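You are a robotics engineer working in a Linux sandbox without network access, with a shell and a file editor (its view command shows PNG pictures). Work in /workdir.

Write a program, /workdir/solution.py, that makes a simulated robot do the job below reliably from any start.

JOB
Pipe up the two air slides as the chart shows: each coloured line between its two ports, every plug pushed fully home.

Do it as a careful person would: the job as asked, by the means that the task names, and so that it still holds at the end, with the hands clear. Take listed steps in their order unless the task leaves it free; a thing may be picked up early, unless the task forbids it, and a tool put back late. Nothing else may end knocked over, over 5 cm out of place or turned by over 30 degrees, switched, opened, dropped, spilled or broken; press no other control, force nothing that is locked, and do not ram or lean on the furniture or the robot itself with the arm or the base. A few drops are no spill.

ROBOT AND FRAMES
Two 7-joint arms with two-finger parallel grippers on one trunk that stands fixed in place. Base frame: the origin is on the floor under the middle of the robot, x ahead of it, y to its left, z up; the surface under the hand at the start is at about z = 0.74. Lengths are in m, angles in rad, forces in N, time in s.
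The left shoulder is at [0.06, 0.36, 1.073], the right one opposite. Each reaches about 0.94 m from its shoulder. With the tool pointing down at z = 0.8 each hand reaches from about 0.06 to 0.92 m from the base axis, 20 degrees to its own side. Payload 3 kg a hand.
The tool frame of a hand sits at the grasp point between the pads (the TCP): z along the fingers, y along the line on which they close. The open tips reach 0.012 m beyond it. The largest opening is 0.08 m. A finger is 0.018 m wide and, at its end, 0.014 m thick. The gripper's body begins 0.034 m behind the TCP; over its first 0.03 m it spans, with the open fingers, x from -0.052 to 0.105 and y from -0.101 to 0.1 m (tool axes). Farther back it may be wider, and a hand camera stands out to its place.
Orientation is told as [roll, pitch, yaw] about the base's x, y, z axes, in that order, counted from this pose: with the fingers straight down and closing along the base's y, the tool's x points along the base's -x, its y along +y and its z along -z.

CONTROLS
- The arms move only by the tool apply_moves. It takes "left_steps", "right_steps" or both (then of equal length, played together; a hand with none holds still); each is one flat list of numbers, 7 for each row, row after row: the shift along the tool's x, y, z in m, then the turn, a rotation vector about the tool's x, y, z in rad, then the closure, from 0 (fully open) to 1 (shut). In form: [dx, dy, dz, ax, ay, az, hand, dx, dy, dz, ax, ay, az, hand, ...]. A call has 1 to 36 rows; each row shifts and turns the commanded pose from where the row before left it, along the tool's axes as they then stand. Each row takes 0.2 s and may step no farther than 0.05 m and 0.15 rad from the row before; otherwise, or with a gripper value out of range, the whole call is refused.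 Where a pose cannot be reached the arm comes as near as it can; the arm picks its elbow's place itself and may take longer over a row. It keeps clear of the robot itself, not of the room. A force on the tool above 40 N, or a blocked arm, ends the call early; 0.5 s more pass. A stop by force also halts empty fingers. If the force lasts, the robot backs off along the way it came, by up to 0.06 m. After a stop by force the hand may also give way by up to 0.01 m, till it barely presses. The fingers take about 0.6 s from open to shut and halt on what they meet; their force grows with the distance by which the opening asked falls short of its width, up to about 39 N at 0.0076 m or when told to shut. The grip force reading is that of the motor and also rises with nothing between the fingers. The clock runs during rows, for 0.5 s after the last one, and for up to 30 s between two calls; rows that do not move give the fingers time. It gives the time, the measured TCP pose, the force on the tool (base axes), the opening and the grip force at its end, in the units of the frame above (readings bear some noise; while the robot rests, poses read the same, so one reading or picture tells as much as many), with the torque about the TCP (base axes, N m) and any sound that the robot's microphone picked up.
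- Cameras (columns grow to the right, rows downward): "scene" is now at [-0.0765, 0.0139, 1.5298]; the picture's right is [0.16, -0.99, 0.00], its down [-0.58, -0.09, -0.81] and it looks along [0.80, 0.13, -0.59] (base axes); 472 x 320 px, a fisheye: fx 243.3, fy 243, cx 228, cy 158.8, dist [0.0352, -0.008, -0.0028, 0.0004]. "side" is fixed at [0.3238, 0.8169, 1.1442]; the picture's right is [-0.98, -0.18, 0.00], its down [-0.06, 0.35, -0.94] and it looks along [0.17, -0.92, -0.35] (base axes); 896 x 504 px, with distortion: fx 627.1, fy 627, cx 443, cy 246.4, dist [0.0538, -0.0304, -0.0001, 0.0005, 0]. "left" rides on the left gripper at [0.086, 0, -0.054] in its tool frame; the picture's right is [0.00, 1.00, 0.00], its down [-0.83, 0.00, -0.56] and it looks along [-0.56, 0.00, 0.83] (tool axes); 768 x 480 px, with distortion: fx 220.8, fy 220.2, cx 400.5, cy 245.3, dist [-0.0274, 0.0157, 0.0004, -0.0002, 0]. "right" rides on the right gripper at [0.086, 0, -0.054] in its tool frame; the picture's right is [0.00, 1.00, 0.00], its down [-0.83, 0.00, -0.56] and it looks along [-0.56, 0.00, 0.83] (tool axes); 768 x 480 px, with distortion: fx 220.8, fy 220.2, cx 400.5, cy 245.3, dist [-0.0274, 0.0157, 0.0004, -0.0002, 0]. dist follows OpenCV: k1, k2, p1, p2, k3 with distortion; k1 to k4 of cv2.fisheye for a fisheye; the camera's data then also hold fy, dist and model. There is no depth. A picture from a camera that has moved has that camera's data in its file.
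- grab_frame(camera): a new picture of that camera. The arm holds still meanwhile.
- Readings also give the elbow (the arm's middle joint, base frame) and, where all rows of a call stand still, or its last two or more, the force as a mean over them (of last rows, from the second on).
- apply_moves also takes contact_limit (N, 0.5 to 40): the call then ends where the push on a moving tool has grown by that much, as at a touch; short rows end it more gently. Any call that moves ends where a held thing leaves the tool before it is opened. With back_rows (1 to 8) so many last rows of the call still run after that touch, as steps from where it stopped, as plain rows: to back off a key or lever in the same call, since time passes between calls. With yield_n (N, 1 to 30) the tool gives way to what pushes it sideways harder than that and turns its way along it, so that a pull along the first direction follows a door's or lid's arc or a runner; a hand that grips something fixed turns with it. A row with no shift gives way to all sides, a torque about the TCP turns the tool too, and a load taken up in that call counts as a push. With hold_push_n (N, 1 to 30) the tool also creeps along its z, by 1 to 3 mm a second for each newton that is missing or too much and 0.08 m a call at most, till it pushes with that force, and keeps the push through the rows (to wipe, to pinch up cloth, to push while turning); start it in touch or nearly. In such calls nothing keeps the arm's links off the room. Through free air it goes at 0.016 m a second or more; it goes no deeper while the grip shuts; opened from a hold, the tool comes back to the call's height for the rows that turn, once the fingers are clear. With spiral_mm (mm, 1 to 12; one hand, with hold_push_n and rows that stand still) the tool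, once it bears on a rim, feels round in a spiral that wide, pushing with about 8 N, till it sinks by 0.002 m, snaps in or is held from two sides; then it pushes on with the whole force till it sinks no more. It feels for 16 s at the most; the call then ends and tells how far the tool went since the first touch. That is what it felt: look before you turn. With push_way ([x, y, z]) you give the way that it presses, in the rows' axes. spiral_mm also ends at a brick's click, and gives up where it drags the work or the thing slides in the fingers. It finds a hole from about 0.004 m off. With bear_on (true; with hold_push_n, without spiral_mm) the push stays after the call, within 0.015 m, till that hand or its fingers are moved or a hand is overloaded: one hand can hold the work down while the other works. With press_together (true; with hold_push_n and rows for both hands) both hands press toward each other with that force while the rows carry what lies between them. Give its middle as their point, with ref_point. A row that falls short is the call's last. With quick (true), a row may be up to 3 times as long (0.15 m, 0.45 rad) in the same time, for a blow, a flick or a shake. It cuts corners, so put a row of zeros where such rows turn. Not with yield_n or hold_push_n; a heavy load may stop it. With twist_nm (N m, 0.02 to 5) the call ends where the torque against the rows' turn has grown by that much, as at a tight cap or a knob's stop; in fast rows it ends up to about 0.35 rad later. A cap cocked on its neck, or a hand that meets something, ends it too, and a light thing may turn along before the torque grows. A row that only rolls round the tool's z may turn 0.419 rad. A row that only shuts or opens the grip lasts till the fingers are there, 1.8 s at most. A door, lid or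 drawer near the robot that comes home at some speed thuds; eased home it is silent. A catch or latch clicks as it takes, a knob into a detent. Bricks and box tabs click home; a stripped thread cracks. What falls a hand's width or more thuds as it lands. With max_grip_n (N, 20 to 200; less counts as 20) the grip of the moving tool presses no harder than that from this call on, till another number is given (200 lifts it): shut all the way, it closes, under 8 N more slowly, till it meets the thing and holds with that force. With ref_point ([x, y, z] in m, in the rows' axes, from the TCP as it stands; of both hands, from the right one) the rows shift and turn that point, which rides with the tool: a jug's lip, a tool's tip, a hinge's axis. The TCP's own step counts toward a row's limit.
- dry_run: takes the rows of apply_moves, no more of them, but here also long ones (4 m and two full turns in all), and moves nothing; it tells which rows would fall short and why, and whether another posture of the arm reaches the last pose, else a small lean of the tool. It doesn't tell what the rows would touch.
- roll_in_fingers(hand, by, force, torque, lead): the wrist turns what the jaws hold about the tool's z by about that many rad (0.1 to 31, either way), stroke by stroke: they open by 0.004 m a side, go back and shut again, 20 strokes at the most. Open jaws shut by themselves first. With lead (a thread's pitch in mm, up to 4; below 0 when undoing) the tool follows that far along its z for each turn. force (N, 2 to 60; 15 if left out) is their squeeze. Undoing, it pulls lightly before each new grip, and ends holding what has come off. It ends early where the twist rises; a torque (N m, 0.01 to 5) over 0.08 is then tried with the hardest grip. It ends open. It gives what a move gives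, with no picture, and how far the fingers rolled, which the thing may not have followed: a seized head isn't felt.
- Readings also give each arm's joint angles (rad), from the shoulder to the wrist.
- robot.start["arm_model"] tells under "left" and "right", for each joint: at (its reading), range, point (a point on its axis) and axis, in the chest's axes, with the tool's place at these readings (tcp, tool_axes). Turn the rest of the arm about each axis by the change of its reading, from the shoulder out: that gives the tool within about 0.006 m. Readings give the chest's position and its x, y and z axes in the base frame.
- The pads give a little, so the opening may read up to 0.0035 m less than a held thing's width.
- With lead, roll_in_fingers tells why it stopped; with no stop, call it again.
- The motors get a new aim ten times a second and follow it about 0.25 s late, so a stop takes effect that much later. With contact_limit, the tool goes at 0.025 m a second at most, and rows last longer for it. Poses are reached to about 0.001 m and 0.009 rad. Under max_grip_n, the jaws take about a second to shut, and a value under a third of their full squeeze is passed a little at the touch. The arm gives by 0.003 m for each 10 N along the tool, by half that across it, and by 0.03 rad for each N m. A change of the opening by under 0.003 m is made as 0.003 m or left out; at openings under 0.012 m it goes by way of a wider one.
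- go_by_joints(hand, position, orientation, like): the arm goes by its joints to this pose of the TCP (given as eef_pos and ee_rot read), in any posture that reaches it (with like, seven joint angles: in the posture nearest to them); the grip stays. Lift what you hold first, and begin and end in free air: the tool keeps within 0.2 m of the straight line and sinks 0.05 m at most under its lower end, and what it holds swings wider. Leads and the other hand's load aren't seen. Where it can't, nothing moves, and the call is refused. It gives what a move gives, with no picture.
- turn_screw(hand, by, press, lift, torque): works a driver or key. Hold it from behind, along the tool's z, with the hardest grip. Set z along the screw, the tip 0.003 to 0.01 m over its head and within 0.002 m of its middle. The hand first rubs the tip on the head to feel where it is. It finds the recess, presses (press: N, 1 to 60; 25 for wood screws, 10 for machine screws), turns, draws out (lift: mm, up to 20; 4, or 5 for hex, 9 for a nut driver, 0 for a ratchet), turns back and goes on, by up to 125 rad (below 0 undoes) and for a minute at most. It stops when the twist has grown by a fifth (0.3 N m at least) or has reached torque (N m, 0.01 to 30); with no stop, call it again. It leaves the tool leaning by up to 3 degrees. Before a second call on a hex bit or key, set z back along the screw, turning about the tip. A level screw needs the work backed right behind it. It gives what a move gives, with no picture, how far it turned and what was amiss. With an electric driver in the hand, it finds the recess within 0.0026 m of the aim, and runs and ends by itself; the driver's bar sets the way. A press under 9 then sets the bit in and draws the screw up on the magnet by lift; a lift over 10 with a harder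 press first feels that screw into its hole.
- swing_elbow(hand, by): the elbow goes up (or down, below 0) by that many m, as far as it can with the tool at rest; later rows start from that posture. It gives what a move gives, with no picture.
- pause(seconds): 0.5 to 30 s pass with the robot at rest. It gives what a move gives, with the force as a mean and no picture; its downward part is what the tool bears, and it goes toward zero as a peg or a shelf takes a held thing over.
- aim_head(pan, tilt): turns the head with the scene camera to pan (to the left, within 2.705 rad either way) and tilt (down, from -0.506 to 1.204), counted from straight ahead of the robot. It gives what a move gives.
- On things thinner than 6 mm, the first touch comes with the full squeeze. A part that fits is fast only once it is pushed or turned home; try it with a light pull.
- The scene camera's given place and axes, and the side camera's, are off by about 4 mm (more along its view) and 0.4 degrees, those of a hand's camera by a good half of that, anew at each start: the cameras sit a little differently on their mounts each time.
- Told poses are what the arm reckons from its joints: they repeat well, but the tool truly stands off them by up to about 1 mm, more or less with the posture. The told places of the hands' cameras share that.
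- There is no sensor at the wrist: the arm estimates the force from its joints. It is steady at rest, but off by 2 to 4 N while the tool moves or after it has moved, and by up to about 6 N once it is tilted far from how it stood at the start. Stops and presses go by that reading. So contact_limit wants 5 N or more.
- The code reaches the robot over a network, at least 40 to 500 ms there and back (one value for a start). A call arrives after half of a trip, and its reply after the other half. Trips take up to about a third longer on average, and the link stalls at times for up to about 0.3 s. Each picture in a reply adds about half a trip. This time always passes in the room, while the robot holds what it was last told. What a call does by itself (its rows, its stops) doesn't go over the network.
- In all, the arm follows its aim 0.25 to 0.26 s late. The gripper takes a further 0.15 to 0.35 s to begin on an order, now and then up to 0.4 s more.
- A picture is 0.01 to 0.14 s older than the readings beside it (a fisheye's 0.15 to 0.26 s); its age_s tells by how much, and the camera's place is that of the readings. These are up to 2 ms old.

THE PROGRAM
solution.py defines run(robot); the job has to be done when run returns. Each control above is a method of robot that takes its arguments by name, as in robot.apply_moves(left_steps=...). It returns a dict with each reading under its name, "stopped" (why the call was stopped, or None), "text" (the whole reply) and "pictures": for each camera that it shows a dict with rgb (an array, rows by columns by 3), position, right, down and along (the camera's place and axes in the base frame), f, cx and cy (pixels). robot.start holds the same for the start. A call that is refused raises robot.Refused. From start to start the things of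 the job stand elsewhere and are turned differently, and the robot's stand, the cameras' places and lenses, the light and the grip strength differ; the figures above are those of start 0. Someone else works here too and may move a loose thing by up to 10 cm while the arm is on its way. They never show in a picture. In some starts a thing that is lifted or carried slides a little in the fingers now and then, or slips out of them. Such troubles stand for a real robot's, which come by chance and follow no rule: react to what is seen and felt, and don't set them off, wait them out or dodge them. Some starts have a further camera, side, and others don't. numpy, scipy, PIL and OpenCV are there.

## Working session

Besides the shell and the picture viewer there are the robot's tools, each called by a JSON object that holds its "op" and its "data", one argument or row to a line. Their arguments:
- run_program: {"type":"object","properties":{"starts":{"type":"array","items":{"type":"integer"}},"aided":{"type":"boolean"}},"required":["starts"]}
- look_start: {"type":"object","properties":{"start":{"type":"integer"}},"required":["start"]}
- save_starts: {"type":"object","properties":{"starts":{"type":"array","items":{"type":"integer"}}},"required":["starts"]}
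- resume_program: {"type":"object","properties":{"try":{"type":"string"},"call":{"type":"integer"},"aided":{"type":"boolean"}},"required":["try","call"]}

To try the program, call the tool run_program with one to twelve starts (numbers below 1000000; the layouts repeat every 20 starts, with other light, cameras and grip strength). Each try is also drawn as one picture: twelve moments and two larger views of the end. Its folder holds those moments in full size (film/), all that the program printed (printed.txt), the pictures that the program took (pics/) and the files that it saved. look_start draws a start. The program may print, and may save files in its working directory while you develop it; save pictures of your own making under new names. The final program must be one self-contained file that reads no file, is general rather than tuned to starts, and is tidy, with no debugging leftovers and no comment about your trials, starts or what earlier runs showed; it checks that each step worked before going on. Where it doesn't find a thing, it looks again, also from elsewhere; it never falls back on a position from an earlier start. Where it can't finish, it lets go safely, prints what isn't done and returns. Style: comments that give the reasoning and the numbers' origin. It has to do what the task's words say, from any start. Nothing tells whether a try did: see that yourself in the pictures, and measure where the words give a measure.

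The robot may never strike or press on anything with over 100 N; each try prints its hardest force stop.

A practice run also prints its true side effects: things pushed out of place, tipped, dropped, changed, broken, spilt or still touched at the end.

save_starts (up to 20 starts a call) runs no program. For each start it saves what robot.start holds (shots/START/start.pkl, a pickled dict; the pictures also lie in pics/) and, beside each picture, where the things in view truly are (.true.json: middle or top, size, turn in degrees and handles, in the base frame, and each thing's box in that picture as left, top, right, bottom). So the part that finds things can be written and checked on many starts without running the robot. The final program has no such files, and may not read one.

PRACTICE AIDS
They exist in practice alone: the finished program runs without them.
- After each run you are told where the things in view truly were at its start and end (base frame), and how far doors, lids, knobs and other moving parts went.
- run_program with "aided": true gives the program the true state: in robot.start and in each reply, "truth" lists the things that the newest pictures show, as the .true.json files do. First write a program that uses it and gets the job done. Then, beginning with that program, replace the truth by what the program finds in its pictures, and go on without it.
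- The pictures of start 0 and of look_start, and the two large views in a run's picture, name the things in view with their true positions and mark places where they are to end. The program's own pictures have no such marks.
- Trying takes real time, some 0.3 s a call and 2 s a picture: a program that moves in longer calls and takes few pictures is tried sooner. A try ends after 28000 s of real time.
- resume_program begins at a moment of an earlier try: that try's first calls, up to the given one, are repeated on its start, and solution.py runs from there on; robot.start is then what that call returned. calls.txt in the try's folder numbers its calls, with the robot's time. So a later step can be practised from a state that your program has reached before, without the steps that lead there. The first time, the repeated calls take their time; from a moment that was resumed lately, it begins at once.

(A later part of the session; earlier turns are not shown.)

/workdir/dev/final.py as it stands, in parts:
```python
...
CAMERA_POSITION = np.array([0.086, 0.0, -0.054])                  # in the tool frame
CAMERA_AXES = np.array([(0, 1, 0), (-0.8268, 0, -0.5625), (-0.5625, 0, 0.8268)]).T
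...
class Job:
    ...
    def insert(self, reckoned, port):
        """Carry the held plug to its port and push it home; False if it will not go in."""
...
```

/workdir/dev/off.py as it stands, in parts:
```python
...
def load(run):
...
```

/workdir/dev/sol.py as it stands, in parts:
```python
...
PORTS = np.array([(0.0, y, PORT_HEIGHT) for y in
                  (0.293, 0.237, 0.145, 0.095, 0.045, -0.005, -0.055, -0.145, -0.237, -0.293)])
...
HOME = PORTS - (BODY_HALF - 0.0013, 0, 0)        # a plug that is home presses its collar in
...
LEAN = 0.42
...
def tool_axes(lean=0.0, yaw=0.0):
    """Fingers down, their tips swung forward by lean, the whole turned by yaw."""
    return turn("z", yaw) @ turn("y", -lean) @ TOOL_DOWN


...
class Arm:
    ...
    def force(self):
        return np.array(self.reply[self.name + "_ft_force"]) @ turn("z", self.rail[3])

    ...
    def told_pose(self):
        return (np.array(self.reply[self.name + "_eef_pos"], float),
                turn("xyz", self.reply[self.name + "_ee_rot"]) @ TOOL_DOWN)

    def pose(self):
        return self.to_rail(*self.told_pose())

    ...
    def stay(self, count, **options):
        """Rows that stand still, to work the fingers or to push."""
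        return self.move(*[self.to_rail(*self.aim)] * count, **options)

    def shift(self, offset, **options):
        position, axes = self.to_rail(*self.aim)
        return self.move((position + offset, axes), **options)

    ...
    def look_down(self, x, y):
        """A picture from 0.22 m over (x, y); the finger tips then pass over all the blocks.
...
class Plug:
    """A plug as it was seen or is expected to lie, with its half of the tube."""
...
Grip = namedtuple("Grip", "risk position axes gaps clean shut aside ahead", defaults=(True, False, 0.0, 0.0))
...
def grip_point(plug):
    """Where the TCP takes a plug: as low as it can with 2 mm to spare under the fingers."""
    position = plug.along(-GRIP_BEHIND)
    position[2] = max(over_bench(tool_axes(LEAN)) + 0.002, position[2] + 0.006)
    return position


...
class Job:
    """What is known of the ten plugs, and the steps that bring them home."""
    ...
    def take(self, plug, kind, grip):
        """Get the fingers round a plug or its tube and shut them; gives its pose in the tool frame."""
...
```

{"op": "run_program", "data": {
  "starts": [304,307,308,312,315,316,318,319,306,313,314,317]
}}

```text
start 304: the program ran to its end; ended at 700 s after 489 calls; force stops 0; side effects: none; picture: runs/020_start304/film.png
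truly, at the start (base frame, m): yellow air line middle [0.508, 0.336, 0.743]; yellow plug middle [0.636, 0.32, 0.748], turned -116.0 degrees; yellow plug middle [0.599, 0.245, 0.748], turned -116.0 degrees; red air line middle [0.469, 0.143, 0.743]; red plug middle [0.597, 0.143, 0.748], turned -109.0 degrees; red plug middle [0.57, 0.064, 0.748], turned -109.0 degrees; green air line middle [0.504, -0.033, 0.743]; green plug middle [0.627, 0.005, 0.748], turned -92.0 degrees; green plug middle [0.625, -0.079, 0.748], turned -92.0 degrees; blue air line middle [0.483, -0.189, 0.743]; blue plug middle [0.593, -0.122, 0.748], turned -78.0 degrees; blue plug middle [0.611, -0.204, 0.748], turned -78.0 degrees; black air line middle [0.463, -0.373, 0.743]; black plug middle [0.563, -0.292, 0.748], turned -70.0 degrees; black plug middle [0.591, -0.372, 0.748], turned -70.0 degrees
truly, at the end (base frame, m): yellow air line middle [0.548, 0.155, 0.765]; yellow plug middle [0.66, 0.253, 0.786], turned -90.0 degrees; yellow plug middle [0.66, 0.055, 0.786], turned -90.0 degrees; red air line middle [0.542, 0.152, 0.762]; red plug middle [0.66, 0.197, 0.786], turned -90.0 degrees; red plug middle [0.66, 0.105, 0.786], turned -90.0 degrees; green air line middle [0.58, -0.163, 0.775]; green plug middle [0.66, 0.005, 0.786], turned -90.0 degrees; green plug middle [0.66, -0.333, 0.786], turned -90.0 degrees; blue air line middle [0.542, -0.142, 0.761]; blue plug middle [0.66, -0.095, 0.786], turned -90.0 degrees; blue plug middle [0.66, -0.185, 0.786], turned -90.0 degrees; black air line middle [0.552, -0.162, 0.765]; black plug middle [0.66, -0.045, 0.786], turned -90.0 degrees; black plug middle [0.66, -0.277, 0.786], turned -90.0 degrees
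Trying again: the plug has been moved.
All ten plugs are home.

start 307: the program ran to its end; ended at 829 s after 522 calls; force stops 0; side effects: none; picture: runs/020_start307/film.png
truly, at the start (base frame, m): yellow air line middle [0.338, 0.441, 0.743]; yellow plug middle [0.466, 0.429, 0.748], turned -114.0 degrees; yellow plug middle [0.432, 0.353, 0.748], turned -114.0 degrees; red air line middle [0.401, 0.296, 0.743]; red plug middle [0.518, 0.362, 0.748], turned -89.0 degrees; red plug middle [0.52, 0.278, 0.748], turned -89.0 degrees; green air line middle [0.378, 0.105, 0.743]; green plug middle [0.48, 0.186, 0.748], turned -70.0 degrees; green plug middle [0.506, 0.106, 0.748], turned -76.0 degrees; blue air line middle [0.323, -0.029, 0.743]; blue plug middle [0.452, 0.002, 0.748], turned -90.0 degrees; blue plug middle [0.438, -0.077, 0.748], turned -99.0 degrees; black air line middle [0.365, -0.201, 0.743]; black plug middle [0.484, -0.151, 0.748], turned -86.0 degrees; black plug middle [0.489, -0.234, 0.748], turned -86.0 degrees
truly, at the end (base frame, m): yellow air line middle [0.448, 0.303, 0.766]; yellow plug middle [0.56, 0.403, 0.786], turned -90.0 degrees; yellow plug middle [0.56, 0.205, 0.786], turned -90.0 degrees; red air line middle [0.443, 0.289, 0.762]; red plug middle [0.56, 0.347, 0.786], turned -90.0 degrees; red plug middle [0.56, 0.255, 0.786], turned -90.0 degrees; green air line middle [0.48, -0.014, 0.774]; green plug middle [0.56, 0.155, 0.786], turned -90.0 degrees; green plug middle [0.561, -0.183, 0.786], turned -90.0 degrees; blue air line middle [0.442, 0.005, 0.761]; blue plug middle [0.56, 0.055, 0.786], turned -90.0 degrees; blue plug middle [0.561, -0.035, 0.786], turned -90.0 degrees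; black air line middle [0.453, -0.011, 0.765]; black plug middle [0.56, 0.105, 0.786], turned -90.0 degrees; black plug middle [0.561, -0.127, 0.786], turned -90.0 degrees; fittings tub middle [0.895, -0.42, 0.785], turned -105.0 degrees
All ten plugs are home.

start 308: the program ran to its end; ended at 760 s after 510 calls; force stops 0; side effects: none; picture: runs/020_start308/film.png
truly, at the start (base frame, m): yellow air line middle [0.37, 0.171, 0.744]; yellow plug middle [0.452, 0.269, 0.748], turned -56.0 degrees; yellow plug middle [0.497, 0.198, 0.748], turned -59.0 degrees; red air line middle [0.413, 0.084, 0.743]; red plug middle [0.528, 0.136, 0.748], turned -82.0 degrees; red plug middle [0.541, 0.055, 0.748], turned -86.0 degrees; green air line middle [0.411, -0.049, 0.743]; green plug middle [0.526, 0.01, 0.748], turned -82.0 degrees; green plug middle [0.538, -0.073, 0.748], turned -82.0 degrees; blue air line middle [0.395, -0.172, 0.744]; blue plug middle [0.512, -0.116, 0.748], turned -82.0 degrees; blue plug middle [0.52, -0.202, 0.748], turned -86.0 degrees; black air line middle [0.429, -0.259, 0.743]; black plug middle [0.549, -0.304, 0.748], turned -129.0 degrees; black plug middle [0.496, -0.37, 0.748], turned -129.0 degrees; piping chart middle [0.881, -0.078, 0.873], turned -93.0 degrees
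truly, at the end (base frame, m): yellow air line middle [0.498, 0.156, 0.766]; yellow plug middle [0.61, 0.253, 0.786], turned -90.0 degrees; yellow plug middle [0.61, 0.055, 0.786], turned -90.0 degrees; red air line middle [0.492, 0.144, 0.762]; red plug middle [0.61, 0.197, 0.786], turned -90.0 degrees; red plug middle [0.61, 0.105, 0.786], turned -90.0 degrees; green air line middle [0.53, -0.163, 0.775]; green plug middle [0.61, 0.005, 0.786], turned -90.0 degrees; green plug middle [0.611, -0.333, 0.786], turned -90.0 degrees; blue air line middle [0.492, -0.14, 0.761]; blue plug middle [0.611, -0.095, 0.786], turned -90.0 degrees; blue plug middle [0.611, -0.185, 0.786], turned -90.0 degrees; black air line middle [0.502, -0.161, 0.765]; black plug middle [0.611, -0.045, 0.786], turned -90.0 degrees; black plug middle [0.61, -0.276, 0.786], turned -91.0 degrees
All ten plugs are home.

start 312: the program ran to its end; ended at 810 s after 497 calls; force stops 0; side effects: none; picture: runs/020_start312/film.png
truly, at the start (base frame, m): yellow air line middle [0.5, 0.196, 0.743]; yellow plug middle [0.617, 0.248, 0.748], turned -85.0 degrees; yellow plug middle [0.624, 0.164, 0.748], turned -85.0 degrees; red air line middle [0.428, 0.01, 0.743]; red plug middle [0.521, 0.093, 0.748], turned -71.0 degrees; red plug middle [0.559, 0.019, 0.749], turned -63.0 degrees; green air line middle [0.5, 0.006, 0.744]; green plug middle [0.629, 0.01, 0.748], turned -109.0 degrees; green plug middle [0.602, -0.073, 0.748], turned -107.0 degrees; blue air line middle [0.488, -0.226, 0.743]; blue plug middle [0.608, -0.178, 0.748], turned -87.0 degrees; blue plug middle [0.612, -0.262, 0.748], turned -87.0 degrees; black air line middle [0.381, -0.305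, 0.742]; black plug middle [0.509, -0.291, 0.748], turned -103.0 degrees; black plug middle [0.49, -0.373, 0.748], turned -103.0 degrees
truly, at the end (base frame, m): yellow air line middle [0.548, 0.106, 0.764]; yellow plug middle [0.66, 0.203, 0.786], turned -90.0 degrees; yellow plug middle [0.66, 0.005, 0.786], turned -90.0 degrees; red air line middle [0.542, 0.093, 0.762]; red plug middle [0.66, 0.147, 0.786], turned -90.0 degrees; red plug middle [0.66, 0.055, 0.786], turned -90.0 degrees; green air line middle [0.58, -0.213, 0.775]; green plug middle [0.66, -0.045, 0.786], turned -90.0 degrees; green plug middle [0.66, -0.383, 0.786], turned -90.0 degrees; blue air line middle [0.542, -0.187, 0.761]; blue plug middle [0.66, -0.145, 0.786], turned -90.0 degrees; blue plug middle [0.66, -0.235, 0.786], turned -90.0 degrees; black air line middle [0.552, -0.212, 0.765]; black plug middle [0.66, -0.095, 0.786], turned -90.0 degrees; black plug middle [0.66, -0.327, 0.786], turned -90.0 degrees
All ten plugs are home.

start 315: the program ran to its end; ended at 638 s after 439 calls; force stops 0; side effects: none; picture: runs/020_start315/film.png
truly, at the start (base frame, m): yellow air line middle [0.488, 0.303, 0.743]; yellow plug middle [0.607, 0.352, 0.748], turned -86.0 degrees; yellow plug middle [0.613, 0.269, 0.748], turned -86.0 degrees; red air line middle [0.496, 0.145, 0.743]; red plug middle [0.605, 0.213, 0.748], turned -78.0 degrees; red plug middle [0.623, 0.131, 0.748], turned -78.0 degrees; green air line middle [0.525, 0.008, 0.743]; green plug middle [0.632, 0.08, 0.748], turned -75.0 degrees; green plug middle [0.653, -0.002, 0.748], turned -75.0 degrees; blue air line middle [0.559, -0.126, 0.743]; blue plug middle [0.68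, -0.081, 0.748], turned -89.0 degrees; blue plug middle [0.681, -0.165, 0.748], turned -89.0 degrees; black air line middle [0.533, -0.259, 0.743]; black plug middle [0.656, -0.222, 0.748], turned -92.0 degrees; black plug middle [0.653, -0.306, 0.748], turned -92.0 degrees
truly, at the end (base frame, m): yellow air line middle [0.598, 0.203, 0.765]; yellow plug middle [0.71, 0.303, 0.786], turned -90.0 degrees; yellow plug middle [0.71, 0.105, 0.786], turned -90.0 degrees; red air line middle [0.592, 0.2, 0.762]; red plug middle [0.71, 0.247, 0.786], turned -90.0 degrees; red plug middle [0.71, 0.155, 0.786], turned -90.0 degrees; green air line middle [0.63, -0.113, 0.774]; green plug middle [0.71, 0.055, 0.786], turned -90.0 degrees; green plug middle [0.711, -0.283, 0.786], turned -90.0 degrees; blue air line middle [0.592, -0.091, 0.761]; blue plug middle [0.71, -0.045, 0.786], turned -90.0 degrees; blue plug middle [0.711, -0.135, 0.786], turned -90.0 degrees; black air line middle [0.603, -0.111, 0.765]; black plug middle [0.71, 0.005, 0.786], turned -90.0 degrees; black plug middle [0.711, -0.227, 0.786], turned -90.0 degrees
All ten plugs are home.

start 316: the program ran to its end; ended at 701 s after 466 calls; force stops 0; side effects: none; picture: runs/020_start316/film.png
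truly, at the start (base frame, m): yellow air line middle [0.462, 0.285, 0.743]; yellow plug middle [0.564, 0.364, 0.748], turned -71.0 degrees; yellow plug middle [0.591, 0.285, 0.748], turned -71.0 degrees; red air line middle [0.446, 0.158, 0.743]; red plug middle [0.563, 0.211, 0.748], turned -85.0 degrees; red plug middle [0.571, 0.128, 0.748], turned -85.0 degrees; green air line middle [0.45, -0.011, 0.743]; green plug middle [0.562, 0.054, 0.748], turned -79.0 degrees; green plug middle [0.578, -0.029, 0.748], turned -79.0 degrees; blue air line middle [0.434, -0.168, 0.743]; blue plug middle [0.534, -0.087, 0.748], turned -70.0 degrees; blue plug middle [0.563, -0.166, 0.748], turned -70.0 degrees; black air line middle [0.512, -0.296, 0.743]; black plug middle [0.62, -0.225, 0.748], turned -75.0 degrees; black plug middle [0.641, -0.306, 0.748], turned -75.0 degrees
truly, at the end (base frame, m): yellow air line middle [0.548, 0.203, 0.765]; yellow plug middle [0.66, 0.303, 0.786], turned -90.0 degrees; yellow plug middle [0.66, 0.105, 0.786], turned -90.0 degrees; red air line middle [0.542, 0.201, 0.762]; red plug middle [0.66, 0.247, 0.786], turned -90.0 degrees; red plug middle [0.66, 0.155, 0.786], turned -90.0 degrees; green air line middle [0.58, -0.113, 0.775]; green plug middle [0.66, 0.055, 0.786], turned -90.0 degrees; green plug middle [0.661, -0.283, 0.786], turned -90.0 degrees; blue air line middle [0.542, -0.09, 0.761]; blue plug middle [0.661, -0.045, 0.786], turned -90.0 degrees; blue plug middle [0.661, -0.135, 0.786], turned -90.0 degrees; black air line middle [0.553, -0.112, 0.765]; black plug middle [0.66, 0.005, 0.786], turned -90.0 degrees; black plug middle [0.661, -0.227, 0.786], turned -90.0 degrees
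Trying again: the plug slipped out of the fingers.
All ten plugs are home.

start 318: the program ran to its end; ended at 979 s after 521 calls; force stops 0; side effects: none; picture: runs/020_start318/film.png
truly, at the start (base frame, m): yellow air line middle [0.429, 0.327, 0.743]; yellow plug middle [0.55, 0.371, 0.748], turned -89.0 degrees; yellow plug middle [0.551, 0.287, 0.748], turned -89.0 degrees; red air line middle [0.497, 0.196, 0.743]; red plug middle [0.614, 0.249, 0.748], turned -85.0 degrees; red plug middle [0.622, 0.166, 0.748], turned -85.0 degrees; green air line middle [0.483, 0.05, 0.743]; green plug middle [0.604, 0.096, 0.748], turned -88.0 degrees; green plug middle [0.605, 0.012, 0.748], turned -87.0 degrees; blue air line middle [0.438, -0.012, 0.745]; blue plug middle [0.562, -0.037, 0.748], turned -117.0 degrees; blue plug middle [0.527, -0.106, 0.748], turned -121.0 degrees; black air line middle [0.465, -0.213, 0.743]; black plug middle [0.592, -0.195, 0.748], turned -101.0 degrees; black plug middle [0.576, -0.278, 0.748], turned -101.0 degrees
truly, at the end (base frame, m): yellow air line middle [0.548, 0.255, 0.765]; yellow plug middle [0.66, 0.353, 0.786], turned -90.0 degrees; yellow plug middle [0.66, 0.155, 0.786], turned -90.0 degrees; red air line middle [0.542, 0.252, 0.762]; red plug middle [0.66, 0.297, 0.786], turned -90.0 degrees; red plug middle [0.66, 0.205, 0.786], turned -90.0 degrees; green air line middle [0.58, -0.064, 0.775]; green plug middle [0.66, 0.105, 0.786], turned -90.0 degrees; green plug middle [0.66, -0.233, 0.786], turned -90.0 degrees; blue air line middle [0.542, -0.041, 0.761]; blue plug middle [0.66, 0.005, 0.786], turned -90.0 degrees; blue plug middle [0.66, -0.085, 0.786], turned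 -90.0 degrees; black air line middle [0.553, -0.062, 0.765]; black plug middle [0.66, 0.055, 0.786], turned -90.0 degrees; black plug middle [0.66, -0.177, 0.786], turned -90.0 degrees
All ten plugs are home.

start 319: the program ran to its end; ended at 833 s after 581 calls; force stops 0; side effects: none; picture: runs/020_start319/film.png
truly, at the start (base frame, m): yellow air line middle [0.428, 0.308, 0.742]; yellow plug middle [0.543, 0.365, 0.748], turned -83.0 degrees; yellow plug middle [0.555, 0.282, 0.748], turned -83.0 degrees; red air line middle [0.565, 0.26, 0.743]; red plug middle [0.689, 0.293, 0.748], turned -94.0 degrees; red plug middle [0.683, 0.209, 0.748], turned -94.0 degrees; green air line middle [0.521, 0.038, 0.743]; green plug middle [0.624, 0.115, 0.748], turned -72.0 degrees; green plug middle [0.65, 0.035, 0.748], turned -72.0 degrees; blue air line middle [0.456, -0.094, 0.743]; blue plug middle [0.564, -0.022, 0.748], turned -75.0 degrees; blue plug middle [0.585, -0.103, 0.748], turned -75.0 degrees; black air line middle [0.518, -0.195, 0.743]; black plug middle [0.646, -0.203, 0.748], turned -113.0 degrees; black plug middle [0.613, -0.281, 0.748], turned -113.0 degrees
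truly, at the end (base frame, m): yellow air line middle [0.598, 0.254, 0.766]; yellow plug middle [0.71, 0.353, 0.786], turned -90.0 degrees; yellow plug middle [0.71, 0.155, 0.786], turned -90.0 degrees; red air line middle [0.592, 0.251, 0.762]; red plug middle [0.71, 0.297, 0.786], turned -90.0 degrees; red plug middle [0.71, 0.205, 0.786], turned -90.0 degrees; green air line middle [0.63, -0.064, 0.775]; green plug middle [0.71, 0.105, 0.786], turned -90.0 degrees; green plug middle [0.71, -0.233, 0.786], turned -90.0 degrees; blue air line middle [0.592, -0.044, 0.762]; blue plug middle [0.71, 0.005, 0.786], turned -90.0 degrees; blue plug middle [0.71, -0.085, 0.786], turned -90.0 degrees; black air line middle [0.604, -0.062, 0.762]; black plug middle [0.71, 0.055, 0.786], turned -90.0 degrees; black plug middle [0.71, -0.177, 0.786], turned -90.0 degrees
Trying again: the plug could not be brought home.
All ten plugs are home.

start 306: the program ran to its end; ended at 1113 s after 659 calls; force stops 0; side effects: none; picture: runs/020_start306/film.png
truly, at the start (base frame, m): yellow air line middle [0.53, 0.244, 0.743]; yellow plug middle [0.656, 0.271, 0.748], turned -97.0 degrees; yellow plug middle [0.646, 0.187, 0.748], turned -97.0 degrees; red air line middle [0.483, -0.015, 0.744]; red plug middle [0.605, -0.002, 0.748], turned -96.0 degrees; red plug middle [0.596, -0.085, 0.748], turned -96.0 degrees; green air line middle [0.564, -0.063, 0.743]; green plug middle [0.678, 0.003, 0.748], turned -83.0 degrees; green plug middle [0.689, -0.08, 0.748], turned -83.0 degrees; blue air line middle [0.422, -0.16, 0.742]; blue plug middle [0.526, -0.084, 0.748], turned -73.0 degrees; blue plug middle [0.551, -0.164, 0.748], turned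 -73.0 degrees; black air line middle [0.511, -0.341, 0.743]; black plug middle [0.64, -0.333, 0.748], turned -106.0 degrees; black plug middle [0.617, -0.414, 0.748], turned -106.0 degrees
truly, at the end (base frame, m): yellow air line middle [0.598, 0.106, 0.764]; yellow plug middle [0.71, 0.203, 0.786], turned -90.0 degrees; yellow plug middle [0.71, 0.005, 0.786], turned -90.0 degrees; red air line middle [0.592, 0.112, 0.763]; red plug middle [0.71, 0.147, 0.786], turned -90.0 degrees; red plug middle [0.71, 0.055, 0.786], turned -90.0 degrees; green air line middle [0.632, -0.217, 0.776]; green plug middle [0.711, -0.045, 0.786], turned -90.0 degrees; green plug middle [0.711, -0.383, 0.786], turned -90.0 degrees; blue air line middle [0.594, -0.189, 0.757]; blue plug middle [0.71, -0.145, 0.786], turned -90.0 degrees; blue plug middle [0.711, -0.235, 0.786], turned -90.0 degrees; black air line middle [0.604, -0.21, 0.762]; black plug middle [0.71, -0.095, 0.786], turned -90.0 degrees; black plug middle [0.711, -0.327, 0.786], turned -90.0 degrees
Trying again: the plug could not be brought home.
Trying again: the plug slipped out of the fingers.
All ten plugs are home.

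start 313: the program ran to its end; ended at 1203 s after 726 calls; force stops 0; side effects: none; picture: runs/020_start313/film.png
truly, at the start (base frame, m): yellow air line middle [0.509, 0.318, 0.743]; yellow plug middle [0.636, 0.342, 0.748], turned -98.0 degrees; yellow plug middle [0.624, 0.259, 0.748], turned -98.0 degrees; red air line middle [0.496, 0.119, 0.743]; red plug middle [0.605, 0.188, 0.748], turned -77.0 degrees; red plug middle [0.624, 0.106, 0.748], turned -77.0 degrees; green air line middle [0.483, -0.017, 0.743]; green plug middle [0.597, 0.043, 0.748], turned -81.0 degrees; green plug middle [0.61, -0.04, 0.748], turned -81.0 degrees; blue air line middle [0.415, -0.068, 0.744]; blue plug middle [0.522, 0.002, 0.748], turned -76.0 degrees; blue plug middle [0.543, -0.079, 0.748], turned -76.0 degrees; black air line middle [0.406, -0.242, 0.743]; black plug middle [0.534, -0.232, 0.748], turned -104.0 degrees; black plug middle [0.514, -0.313, 0.748], turned -104.0 degrees
truly, at the end (base frame, m): yellow air line middle [0.548, 0.207, 0.765]; yellow plug middle [0.66, 0.303, 0.786], turned -90.0 degrees; yellow plug middle [0.66, 0.105, 0.786], turned -90.0 degrees; red air line middle [0.542, 0.2, 0.761]; red plug middle [0.66, 0.247, 0.786], turned -90.0 degrees; red plug middle [0.66, 0.155, 0.786], turned -90.0 degrees; green air line middle [0.584, -0.123, 0.77]; green plug middle [0.659, 0.055, 0.786], turned -89.0 degrees; green plug middle [0.661, -0.283, 0.786], turned -91.0 degrees; blue air line middle [0.562, -0.135, 0.766]; blue plug middle [0.66, -0.045, 0.786], turned -90.0 degrees; blue plug middle [0.66, -0.135, 0.786], turned -89.0 degrees; black air line middle [0.554, -0.107, 0.763]; black plug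 middle [0.66, 0.005, 0.786], turned -90.0 degrees; black plug middle [0.661, -0.227, 0.786], turned -90.0 degrees
Trying again: the plug could not be brought home.
Trying again: the fingers shut on nothing.
All ten plugs are home.

start 314: the program ran to its end; ended at 1966 s after 1250 calls; force stops 0; side effects: none; picture: runs/020_start314/film.png
truly, at the start (base frame, m): yellow air line middle [0.424, 0.375, 0.743]; yellow plug middle [0.552, 0.379, 0.748], turned -107.0 degrees; yellow plug middle [0.528, 0.299, 0.748], turned -107.0 degrees; red air line middle [0.387, 0.088, 0.744]; red plug middle [0.516, 0.103, 0.748], turned -104.0 degrees; red plug middle [0.495, 0.018, 0.748], turned -100.0 degrees; green air line middle [0.459, 0.002, 0.743]; green plug middle [0.579, 0.045, 0.748], turned -96.0 degrees; green plug middle [0.582, -0.039, 0.748], turned -89.0 degrees; blue air line middle [0.461, -0.028, 0.744]; blue plug middle [0.588, 0.002, 0.748], turned -96.0 degrees; blue plug middle [0.577, -0.081, 0.748], turned -97.0 degrees; black air line middle [0.439, -0.304, 0.743]; black plug middle [0.524, -0.208, 0.748], turned -61.0 degrees; black plug middle [0.565, -0.281, 0.748], turned -61.0 degrees; piping chart middle [0.86, 0.096, 0.873], turned -100.0 degrees
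truly, at the end (base frame, m): yellow air line middle [0.499, 0.205, 0.762]; yellow plug middle [0.61, 0.303, 0.786], turned -90.0 degrees; yellow plug middle [0.61, 0.105, 0.786], turned -90.0 degrees; red air line middle [0.493, 0.213, 0.762]; red plug middle [0.61, 0.247, 0.786], turned -90.0 degrees; red plug middle [0.61, 0.155, 0.786], turned -90.0 degrees; green air line middle [0.536, -0.113, 0.767]; green plug middle [0.61, 0.055, 0.786], turned -89.0 degrees; green plug middle [0.61, -0.283, 0.786], turned -91.0 degrees; blue air line middle [0.524, -0.082, 0.772]; blue plug middle [0.61, -0.045, 0.786], turned -90.0 degrees; blue plug middle [0.61, -0.135, 0.786], turned -90.0 degrees; black air line middle [0.503, -0.108, 0.761]; black plug middle [0.61, 0.005, 0.786], turned -90.0 degrees; black plug middle [0.61, -0.227, 0.786], turned -90.0 degrees
Trying again: the plug could not be brought home.
Trying again: the plug could not be brought home.
Trying again: the plug could not be brought home.
Trying again: the plug could not be brought home.
Trying again: the fingers shut on nothing.
Trying again: the plug slipped out of the fingers.
Trying again: the plug could not be brought home.
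Trying again: the fingers met something on their way down.
All ten plugs are home.

start 317: the program ran to its end; ended at 850 s after 593 calls; force stops 0; side effects: none; picture: runs/020_start317/film.png
truly, at the start (base frame, m): yellow air line middle [0.395, 0.423, 0.743]; yellow plug middle [0.521, 0.4, 0.748], turned -119.0 degrees; yellow plug middle [0.484, 0.333, 0.748], turned -116.0 degrees; red air line middle [0.446, 0.287, 0.743]; red plug middle [0.575, 0.273, 0.748], turned -115.0 degrees; red plug middle [0.539, 0.197, 0.748], turned -115.0 degrees; green air line middle [0.409, -0.011, 0.743]; green plug middle [0.488, 0.086, 0.748], turned -64.0 degrees; green plug middle [0.538, 0.016, 0.748], turned -61.0 degrees; blue air line middle [0.346, -0.04, 0.743]; blue plug middle [0.468, 0.005, 0.748], turned -89.0 degrees; blue plug middle [0.469, -0.079, 0.748], turned -88.0 degrees; black air line middle [0.442, -0.13, 0.743]; black plug middle [0.563, -0.08, 0.748], turned -90.0 degrees; black plug middle [0.564, -0.164, 0.748], turned -90.0 degrees; piping chart middle [0.893, 0.085, 0.873], turned -95.0 degrees
truly, at the end (base frame, m): yellow air line middle [0.498, 0.253, 0.766]; yellow plug middle [0.61, 0.353, 0.786], turned -90.0 degrees; yellow plug middle [0.61, 0.155, 0.786], turned -90.0 degrees; red air line middle [0.492, 0.25, 0.762]; red plug middle [0.61, 0.297, 0.786], turned -90.0 degrees; red plug middle [0.61, 0.205, 0.786], turned -90.0 degrees; green air line middle [0.532, -0.06, 0.772]; green plug middle [0.61, 0.105, 0.786], turned -89.0 degrees; green plug middle [0.61, -0.233, 0.786], turned -91.0 degrees; blue air line middle [0.492, -0.043, 0.762]; blue plug middle [0.61, 0.005, 0.786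], turned -90.0 degrees; blue plug middle [0.61, -0.085, 0.786], turned -90.0 degrees; black air line middle [0.509, -0.07, 0.76]; black plug middle [0.61, 0.055, 0.786], turned -90.0 degrees; black plug middle [0.61, -0.177, 0.785], turned -91.0 degrees
Trying again: the plug slipped out of the fingers.
Trying again: the fingers shut on nothing.
All ten plugs are home.
```

```bash
cd /workdir/runs/020_start313; ls; ls pics | wc -l; ls pics | tail -20; head -c 1500 calls.txt; echo; grep -n "hold_push" calls.txt | cut -c1-260
```

```text
calls.txt
film
film.png
pics
printed.txt
solution.py
376
751_right.json
751_right.png
753_right.json
753_right.png
764_right.json
764_right.png
766_right.json
766_right.png
768_right.json
768_right.png
770_right.json
770_right.png
775_left.json
775_left.png
777_left.json
777_left.png
779_left.json
779_left.png
781_left.json
781_left.png
1 1.4 s apply_moves
2 1.6 s grab_frame
3 3.2 s apply_moves
4 3.3 s grab_frame
5 4.9 s apply_moves
6 7.9 s apply_moves
7 9.9 s apply_moves
8 10.1 s grab_frame
9 12.5 s apply_moves
10 12.7 s grab_frame
11 15.0 s apply_moves
12 15.2 s grab_frame
13 16.8 s apply_moves
14 16.9 s grab_frame
15 18.9 s apply_moves
16 19.1 s grab_frame
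17 20.4 s apply_moves
18 20.6 s grab_frame
19 22.2 s apply_moves
20 22.4 s grab_frame
21 23.9 s apply_moves
22 24.1 s grab_frame
23 27.8 s apply_moves
24 30.0 s apply_moves
25 32.9 s apply_moves
26 33.1 s grab_frame
27 34.6 s apply_moves
28 34.8 s grab_frame
29 36.4 s apply_moves
30 36.6 s grab_frame
31 38.1 s apply_moves
32 38.4 s grab_frame
33 40.4 s apply_moves
34 40.6 s grab_frame
35 41.9 s apply_moves
36 42.1 s grab_frame
37 43.7 s apply_moves
38 43.9 s grab_frame
39 45.6 s apply_moves
40 45.8 s grab_frame
41 49.1 s apply_moves
42 51.4 s apply_moves
43 51.5 s grab_frame
44 55.3 s apply_moves
45 55.5 s grab_frame
46 57.2 s apply_moves
47 57.4 s grab_frame
48 59.1 s apply_moves
49 59.3 s grab_frame
50 60.7 s apply_moves
51 60.9 s grab_frame
52 63.3 s dry_run
53 65.6 s apply_moves
54 66.9 s apply_moves
55 68.8 s apply_moves
56 69.0 s grab_frame
57 70.8 s apply_moves
58 72.7 s apply_moves
59 74.2 s apply_moves
60 77.5 s apply_moves
61 78.7 s dry_run
62 81.8 s apply_moves
63 85.0 s apply_moves
64 86.5 s apply_moves
65 88.3 s apply_moves
66 92.6 s apply_moves
67 95.7 s apply_moves
68 101.2 s apply_moves
69 102.6 s apply_moves
70 106.2 s apply_moves
71 10
```

View /workdir/runs/020_start313/film.png

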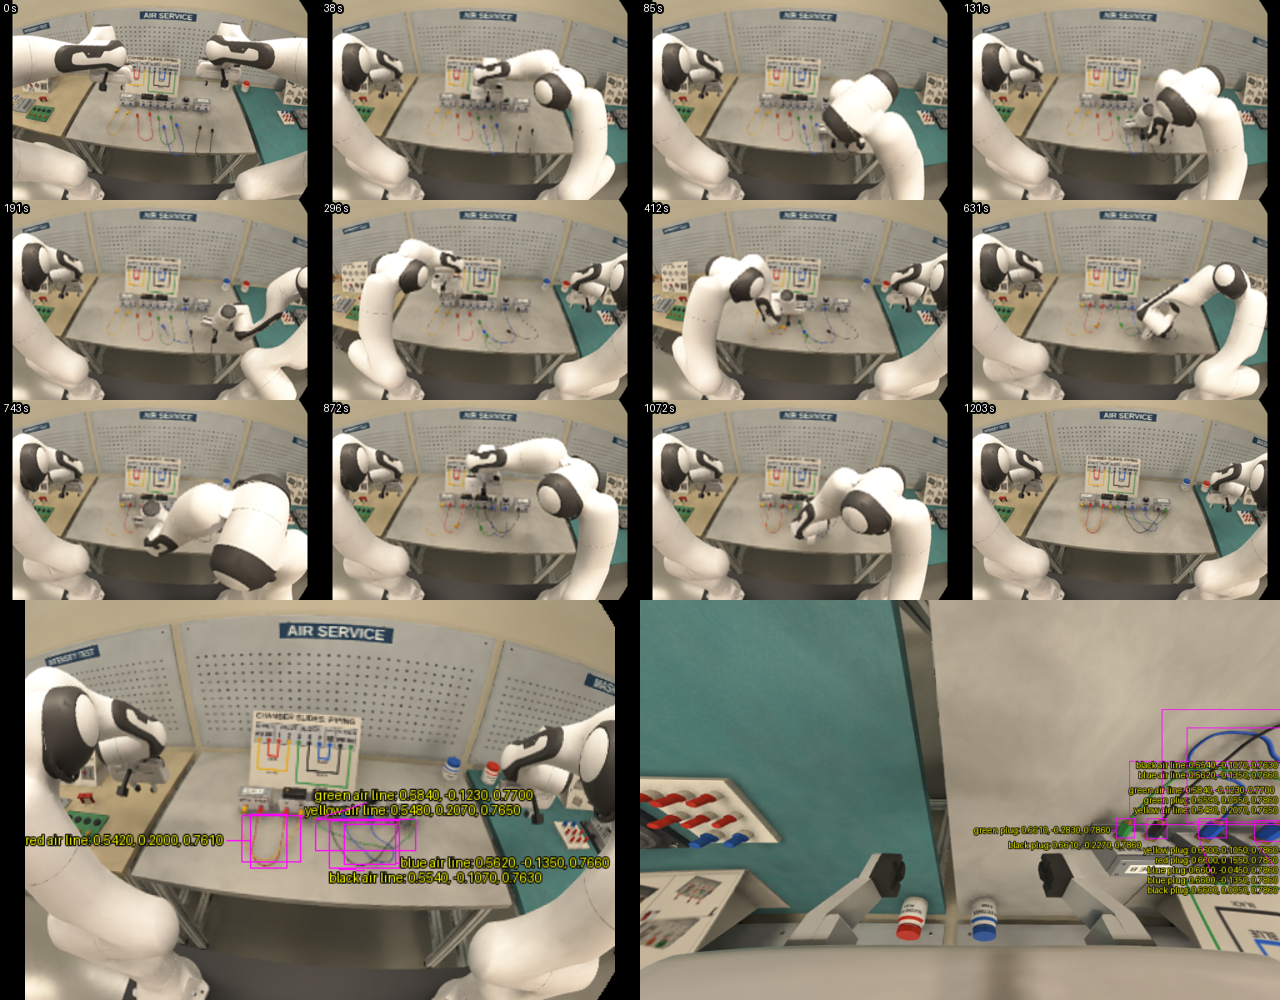

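```bash
cd /workdir/dev; cat resume.py; grep -n "push\|tug\|check" ../runs/014_start89/notes.txt | cut -c1-170; cat ../runs/017_start89/notes.txt | cut -c1-170
```

```text
"""python3 resume.py RUN CALL STEPS [extra code]: solution.py that goes on from that call with the job's state restored"""
import sys,pickle,base64
run,call,steps=sys.argv[1],int(sys.argv[2]),int(sys.argv[3])
ev=pickle.load(open(f'/workdir/runs/{run}/events.pkl','rb')); log=pickle.load(open(f'/workdir/runs/{run}/log.pkl','rb'))
e=min([e for e in ev if e['kind']=='scene'],key=lambda e:abs(e['call']-call)); arms={x['arm']['name']:x['arm'] for x in ev}
print('scene',e['call'],[(c,log[c][0]) for c in range(call-3,call+2)])
open('/workdir/solution.py','w').write(open('sol.py').read()+f'''
import base64 as _b
_e,_arms=_pk.loads(_b.b64decode({base64.b64encode(pickle.dumps((e,arms)))!r}))
def _P(d):
    p=Plug(d['colour'],d['position'],d['axes'],d['quality']); p.tube=d['tube']; return p
def _run(robot):
    j=Job(robot); j.chart='yellow red red yellow green black blue blue black green'.split()
    for a in j.arms: a.rail,a.mount,a.bias=(_arms[a.name][k] for k in('rail','mount','bias'))
    j.arm=j.arms[_e['arm']['name']=='right']
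    for d in _e['loose']: j.loose[d['colour']].append(_P(d))
    j.home={{k:_P(d) for k,d in _e['home'].items()}}
    serve=j.serve; step=j.step; n=[0]
    def s1(*a): n[0]+=1; return serve(*a)
    def s2(*a):
        if n[0]>={steps}: raise Stuck('done')
        return step(*a)
    j.serve=s1; j.step=s2
    {sys.argv[4] if len(sys.argv)>4 else ''}
    try: j.pipe_up()
    except Stuck: pass
    print('\\n'.join(x[:170] for x in _N if ' plan ' not in x and ' spot ' not in x))
''')
14:[72] push True [-0.0131 -0.055   0.0547] [-0.7998  0.2008 -0.9   ] 0.017 80.0
15:[73] tug True 0.0 [ 3.0011  1.097  -1.3   ]
24:[103] push True [-0.0129 -0.1446  0.0553] [-0.2997  0.3003  0.2   ] 0.017 118.4
25:[104] tug True 0.0 [ 3.0011  1.097  -0.7   ]
46:[162] push True [-0.012 -0.237  0.055] [-1.7005 -0.4983 -0.5   ] 0.017 211.2
47:[163] tug True -9.999995081367424e-05 [ 2.4994 -0.6025 -1.    ]
70:[226] push True [-0.0131 -0.0048  0.0547] [ 0.5011  1.0995 -1.5   ] 0.017 320.5
71:[227] tug True -9.999995081356149e-05 [ 4.102   1.9959 -1.4   ]
84:[265] push True [-0.0133  0.045   0.0554] [-2.9994 -0.2086 -1.4   ] 0.0167 385.5
85:[266] tug True 0.0 [ 1.4026 -0.896  -2.    ]
96:[296] push True [-0.0148  0.2376  0.0592] [-1.4991 -0.3043 -3.    ] 0.0149 428.4
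97:[297] tug True 0.0 [ 2.0003 -0.0943 -2.8   ]
112:[341] push True [-0.0163 -0.2925  0.0551] [-2.4007 -0.6976  0.2   ] 0.0165 500.6
113:[342] tug True 0.0 [ 2.3996 -0.4024 -0.6   ]
122:[376] push True [-0.013   0.145   0.0545] [-2.5951 -1.7074 -2.7   ] 0.017 553.8
123:[377] tug True -2.8580669119565583e-07 [ 1.8049 -1.6948 -3.7   ]
132:[409] push True [-0.0093  0.0952  0.0556] [-1.3974 -0.904  -2.3   ] 0.017 601.9
133:[410] tug True 0.0 [ 1.4037 -1.296  -2.6   ]
142:[442] push True [-0.0129  0.2931  0.0552] [-3.8026  0.8891 -3.6   ] 0.017 652.9
143:[443] tug True 0.0 [ 3.9023 -0.7889 -3.2   ]
144:[455]   check4 q 1.05 d [1.5 0.  0.2] [ 0.11 -0.01 -0.01] tip [ 1.5 -0.3  0.6] true_err [ 1.4 -0.8  0.5]
145:[455]   check1 q 1.12 d [1.3 0.7 0.8] [-0.03 -0.05  0.  ] tip [1.2 0.8 2. ] true_err [ 1.7 -0.2  1.1]
146:[455]   check2 q 1.24 d [ 1.5 -0.1 -1.3] [ 0.02 -0.03  0.  ] tip [ 1.5  0.1 -0.4] true_err [ 1.7 -0.9 -1. ]
147:[455]   check3 q 1.10 d [-0.1  0.2 -0.5] [0.02 0.02 0.01] tip [-0.1  0.5 -1.1] true_err [ 1.  -0.6 -0.3]
148:[455]   check0 q 1.12 d [ 0.4  0.3 -0.1] [-0.09  0.   -0.01] tip [ 0.4  0.1 -0.1] true_err [ 1.  -0.6  0.1]
149:[465]   check6 q 1.33 d [1.5 0.2 0.2] [-0.01 -0.06  0.01] tip [1.5 0.4 1.6] true_err [1.6 0.8 0.7]
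150:[465]   check7 q 1.30 d [ 1.8  0.3 -0.5] [-0.02 -0.05 -0.  ] tip [1.8 0.2 0.8] true_err [1.  0.8 0. ]
151:[465]   check8 q 1.01 d [1.8 0.1 0.2] [-0.03 -0.05 -0.02] tip [ 1.8 -0.4  1.4] true_err [1.  0.6 0.7]
152:[465]   check5 q 0.78 d [1.4 0.1 0.5] [ 0.01 -0.05 -0.01] tip [ 1.4 -0.2  1.7] true_err [1.4 0.7 1. ]
153:[465]   check9 q 1.13 d [1.6 0.4 0.3] [ 0.18 -0.04 -0.  ] tip [1.6 0.3 1.2] true_err [0.9 1.  0.8]
[0] plan 3:1.0 0:0.4
[8] plan 3:1.0 0:0.4
[9] PORT 3 left yellow [-0.1102  0.2722  0.008 ] 0.3 q 1.08 body 0.32 [0.0171 0.0131]  0.0 ahead 0.03 clean yaw 0.3 0
[13]   hover q 1.04 d [-0.1  0.2 -0. ] [0.03 0.07 0.  ] tip [-0.1  0.1 -1.9] true_err [ 0.3 -0.7  0.1]
[13] dip 0.0 0.0
[18] grip 0.017 41.7 [0.0007 0.0004 0.0004] [-0.7029  0.998  -1.5   ]
[26]   held q 0.72 d [-6.3  0.3  0.6] [ 0.01  0.   -0.03] tip [-6.4 -0.5  0.5] true_err [-1.7 -0.5  0.8]
[26] kept 0.66 0.02
[28] push True [-0.0092  0.0951  0.0556] [-2.0994 -0.206  -2.6   ] 0.017 606.3
[29] tug True 0.0 [ 0.6011 -0.3983 -2.5   ]
[30] regrip 0.004990575666040338
[34] push False [-0.0124  0.0947  0.0552] [-1.5    -0.0043 -2.9   ] 0.017 621.1
[35] tug True 0.0 [ 1.5011 -0.3957 -2.8   ]
```

```bash
cd /workdir/runs/020_start313; python3 - <<'E'
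import json,glob,numpy as np,sys
sys.path.insert(0,'/workdir/dev')
from final import *
calls=[l.split() for l in open('calls.txt')]
g=[int(c[0]) for c in calls if c[-1]=='grab_frame']
fs=sorted(glob.glob('pics/*.json'),key=lambda f:int(f[5:].split('_')[0]))
fs=[f for f in fs if not f.startswith('pics/000')]
print(len(g),len(fs), list(json.load(open(fs[0])).keys()))
for c,f in zip(g,fs):
    p=json.load(open(f)); A=np.array([p['right'],p['down'],p['along']]).T; T=A@CAMERA_AXES.T; t=np.array(p['position'])-T@CAMERA_POSITION
    if t[2]<0.803 and t[2]>0.785 and t[0]>0.62 and c>45: print(c,f,t.round(4),'lean %.2f'%np.arcsin(T[0,2]), [ (calls[k][0],round(float(calls[k][1])-float(calls[k-1][1]),1)) for k in range(c,c+9)])
E
```

```text
184 184 ['position', 'right', 'down', 'along', 'f', 'cx', 'cy', 'fy', 'dist', 'model', 'age_s']
97 pics/118_right.json [ 0.6332 -0.1349  0.7982] lean 0.43 [('98', 1.3), ('99', 4.7), ('100', 0.8), ('101', 1.0), ('102', 1.5), ('103', 1.7), ('104', 2.6), ('105', 3.1), ('106', 5.5)]
130 pics/156_right.json [ 0.634  -0.2269  0.7974] lean 0.42 [('131', 1.3), ('132', 4.8), ('133', 0.9), ('134', 0.8), ('135', 1.7), ('136', 1.7), ('137', 2.8), ('138', 2.2), ('139', 3.1)]
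223 pics/261_left.json [0.6336 0.2478 0.7966] lean 0.42 [('224', 1.2), ('225', 4.4), ('226', 0.8), ('227', 0.9), ('228', 1.6), ('229', 1.7), ('230', 2.6), ('231', 2.1), ('232', 0.2)]
254 pics/294_left.json [0.6331 0.1546 0.7958] lean 0.42 [('255', 1.2), ('256', 4.5), ('257', 0.9), ('258', 0.9), ('259', 1.5), ('260', 1.8), ('261', 2.6), ('262', 2.3), ('263', 0.2)]
285 pics/327_left.json [0.6342 0.3029 0.7957] lean 0.42 [('286', 1.3), ('287', 4.3), ('288', 0.9), ('289', 0.9), ('290', 1.5), ('291', 1.7), ('292', 2.7), ('293', 2.1), ('294', 0.2)]
328 pics/372_right.json [ 0.6356 -0.0453  0.7975] lean 0.40 [('329', 1.2), ('330', 5.9), ('331', 1.1), ('332', 0.9), ('333', 1.5), ('334', 1.8), ('335', 2.6), ('336', 1.5), ('337', 3.1)]
363 pics/409_left.json [0.6334 0.0557 0.7956] lean 0.42 [('364', 1.3), ('365', 4.4), ('366', 0.8), ('367', 1.0), ('368', 1.5), ('369', 1.7), ('370', 2.7), ('371', 2.1), ('372', 0.2)]
507 pics/559_right.json [0.635  0.0046 0.7975] lean 0.42 [('508', 1.3), ('509', 4.8), ('510', 0.9), ('511', 0.9), ('512', 1.5), ('513', 1.7), ('514', 2.6), ('515', 3.1), ('516', 5.6)]
603 pics/659_left.json [0.6334 0.105  0.7951] lean 0.42 [('604', 1.2), ('605', 4.4), ('606', 0.9), ('607', 0.9), ('608', 1.5), ('609', 1.8), ('610', 2.6), ('611', 1.5), ('612', 2.8)]
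694 pics/753_right.json [ 0.6334 -0.2825  0.7976] lean 0.47 [('695', 1.3), ('696', 4.6), ('697', 0.8), ('698', 0.9), ('699', 1.5), ('700', 2.0), ('701', 2.7), ('702', 3.1), ('703', 5.5)]
```

```bash
cd /workdir; cp solution.py dev/final_020.py; cp -r dev/parts dev/parts_020; cat > solution.py <<'E'
def run(robot):
    print(robot.start['text'][:900])
    r = robot.grab_frame(camera='scene')
    t = r['truth']; t = t['things'] if isinstance(t, dict) else t
    for x in t:
        if 'green plug' in x['name']: print(x)
E
```

```text
(no output)
```

{"op": "resume_program", "data": {
  "try": "020_start313",
  "call": 365,
  "aided": true
}}

```text
start 313: the program ran to its end; ended at 590 s after 1 calls; force stops 0; side effects: green line a is still touched; picture: runs/021_start313/film.png
truly, at the start (base frame, m): yellow air line middle [0.509, 0.318, 0.743]; yellow plug middle [0.636, 0.342, 0.748], turned -98.0 degrees; yellow plug middle [0.624, 0.259, 0.748], turned -98.0 degrees; red air line middle [0.496, 0.119, 0.743]; red plug middle [0.605, 0.188, 0.748], turned -77.0 degrees; red plug middle [0.624, 0.106, 0.748], turned -77.0 degrees; green air line middle [0.483, -0.017, 0.743]; green plug middle [0.597, 0.043, 0.748], turned -81.0 degrees; green plug middle [0.61, -0.04, 0.748], turned -81.0 degrees; blue air line middle [0.415, -0.068, 0.744]; blue plug middle [0.522, 0.002, 0.748], turned -76.0 degrees; blue plug middle [0.543, -0.079, 0.748], turned -76.0 degrees; black air line middle [0.406, -0.242, 0.743]; black plug middle [0.534, -0.232, 0.748], turned -104.0 degrees; black plug middle [0.514, -0.313, 0.748], turned -104.0 degrees
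truly, at the end (base frame, m): yellow air line middle [0.499, 0.303, 0.754]; yellow plug middle [0.66, 0.303, 0.786], turned -90.0 degrees; yellow plug middle [0.52, 0.174, 0.748], turned -133.0 degrees; red air line middle [0.542, 0.208, 0.762]; red plug middle [0.66, 0.247, 0.786], turned -90.0 degrees; red plug middle [0.66, 0.155, 0.786], turned -90.0 degrees; green air line middle [0.522, -0.016, 0.757]; green plug middle [0.66, 0.055, 0.786], turned -90.0 degrees; green plug middle [0.538, 0.02, 0.748], turned -49.0 degrees; blue air line middle [0.545, -0.114, 0.766]; blue plug middle [0.66, -0.045, 0.786], turned -90.0 degrees; blue plug middle [0.661, -0.135, 0.786], turned -90.0 degrees; black air line middle [0.515, -0.274, 0.753]; black plug middle [0.5, -0.154, 0.748], turned -27.0 degrees; black plug middle [0.661, -0.227, 0.786], turned -90.0 degrees; piping chart middle [0.922, 0.121, 0.873], turned -93.0 degrees
time: 590.2
left_eef_pos: [0.658, 0.0553, 0.7955]
left_ee_rot: [0.014, -0.384, -0.002]
left_ft_force: [0.2, 1.0, -0.5]
left_mean force: [-7.56, 1.96, 1.34]
left_wrist_torque: [-0.43, 0.08, 0.02]
left_gripper_width: 0.017
left_grip_force: 44.9
left_joint angles: [0.422, 0.703, 0.017, 1.894, -0.752, 0.267, 1.138]
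left_elbow: [0.3029, 0.2488, 1.2601]
right_eef_pos: [0.5301, -0.5492, 0.9699]
right_ee_rot: [0.002, -0.002, -0.005]
right_ft_force: [-1.0, -1.5, -0.7]
right_mean force: [-1.61, -0.73, -1.04]
right_wrist_torque: [0.1, -0.17, -0.11]
right_gripper_width: 0.0496
right_grip_force: 0.1
right_joint angles: [-0.115, 0.016, -0.269, 2.334, 0.007, 0.792, -0.382]
right_elbow: [0.1409, -0.3911, 1.3878]
left joints allow a turn about the tool's z of: [5.061, -2.269]
the left tool went since the first touch: [0.0096, -0.0001, 0.0002]
chest position: [0.0002, 0.0001, 1.0729]
chest axes: [[1.0, 0.
{'name': 'green plug', 'centre': [0.66, 0.055, 0.786], 'size': [0.018, 0.016, 0.047], 'yaw': -90.0, 'tilt': 90, 'foot_top_z': [0.778, 0.795]}
{'name': 'green plug', 'centre': [0.538, 0.02, 0.748], 'size': [0.018, 0.016, 0.047], 'yaw': -49.0, 'tilt': 90, 'foot_top_z': [0.736, 0.76]}
```

```bash
cd /workdir; cat dev/final_020.py > solution.py; cat >> solution.py <<'E'

def run(robot):
    j = Job(robot)
    for a in j.arms: a.rail = np.array([0.6706, 0.0102, 0.7405, 0.0])
    a = j.arm = j.arms[0]
    def show(tag, pic=True):
        heard = [l for l in a.reply['text'].splitlines() if 'heard' in l or 'tool went' in l]
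        t = []
        if pic:
            t = robot.grab_frame(camera='left')['truth']; t = t['things'] if isinstance(t, dict) else t
        print(tag, (a.pose()[0]*1000).round(1), a.force.round(1), heard, [(x['centre'], x['yaw']) for x in t if x['name'] == 'green plug' and x['centre'][1] > 0])
    a.look_down(-0.1, PORTS[4, 1]); show('before')
    p = Plug('green', HOME[4], np.eye(3))
    j.take(p, 'body', Grip(0.0, grip_point(p), tool_axes(LEAN), (0.014, 0.014))); show('gripped')
    a.shift((-0.002, 0, 0)); show('tug')
    a.shift((0.002, 0, 0)); show('back')
    a.stay(5, hold_push_n=26, spiral_mm=3, push_way=a.pose()[1][0].tolist()); a.aim = a.told_pose(); show('pushed')
    for k in range(14):
        a.shift((-0.001, 0, 0)); show('pull %d' % (k + 1))
        if a.heard_pop: break
E
```

```text
(no output)
```

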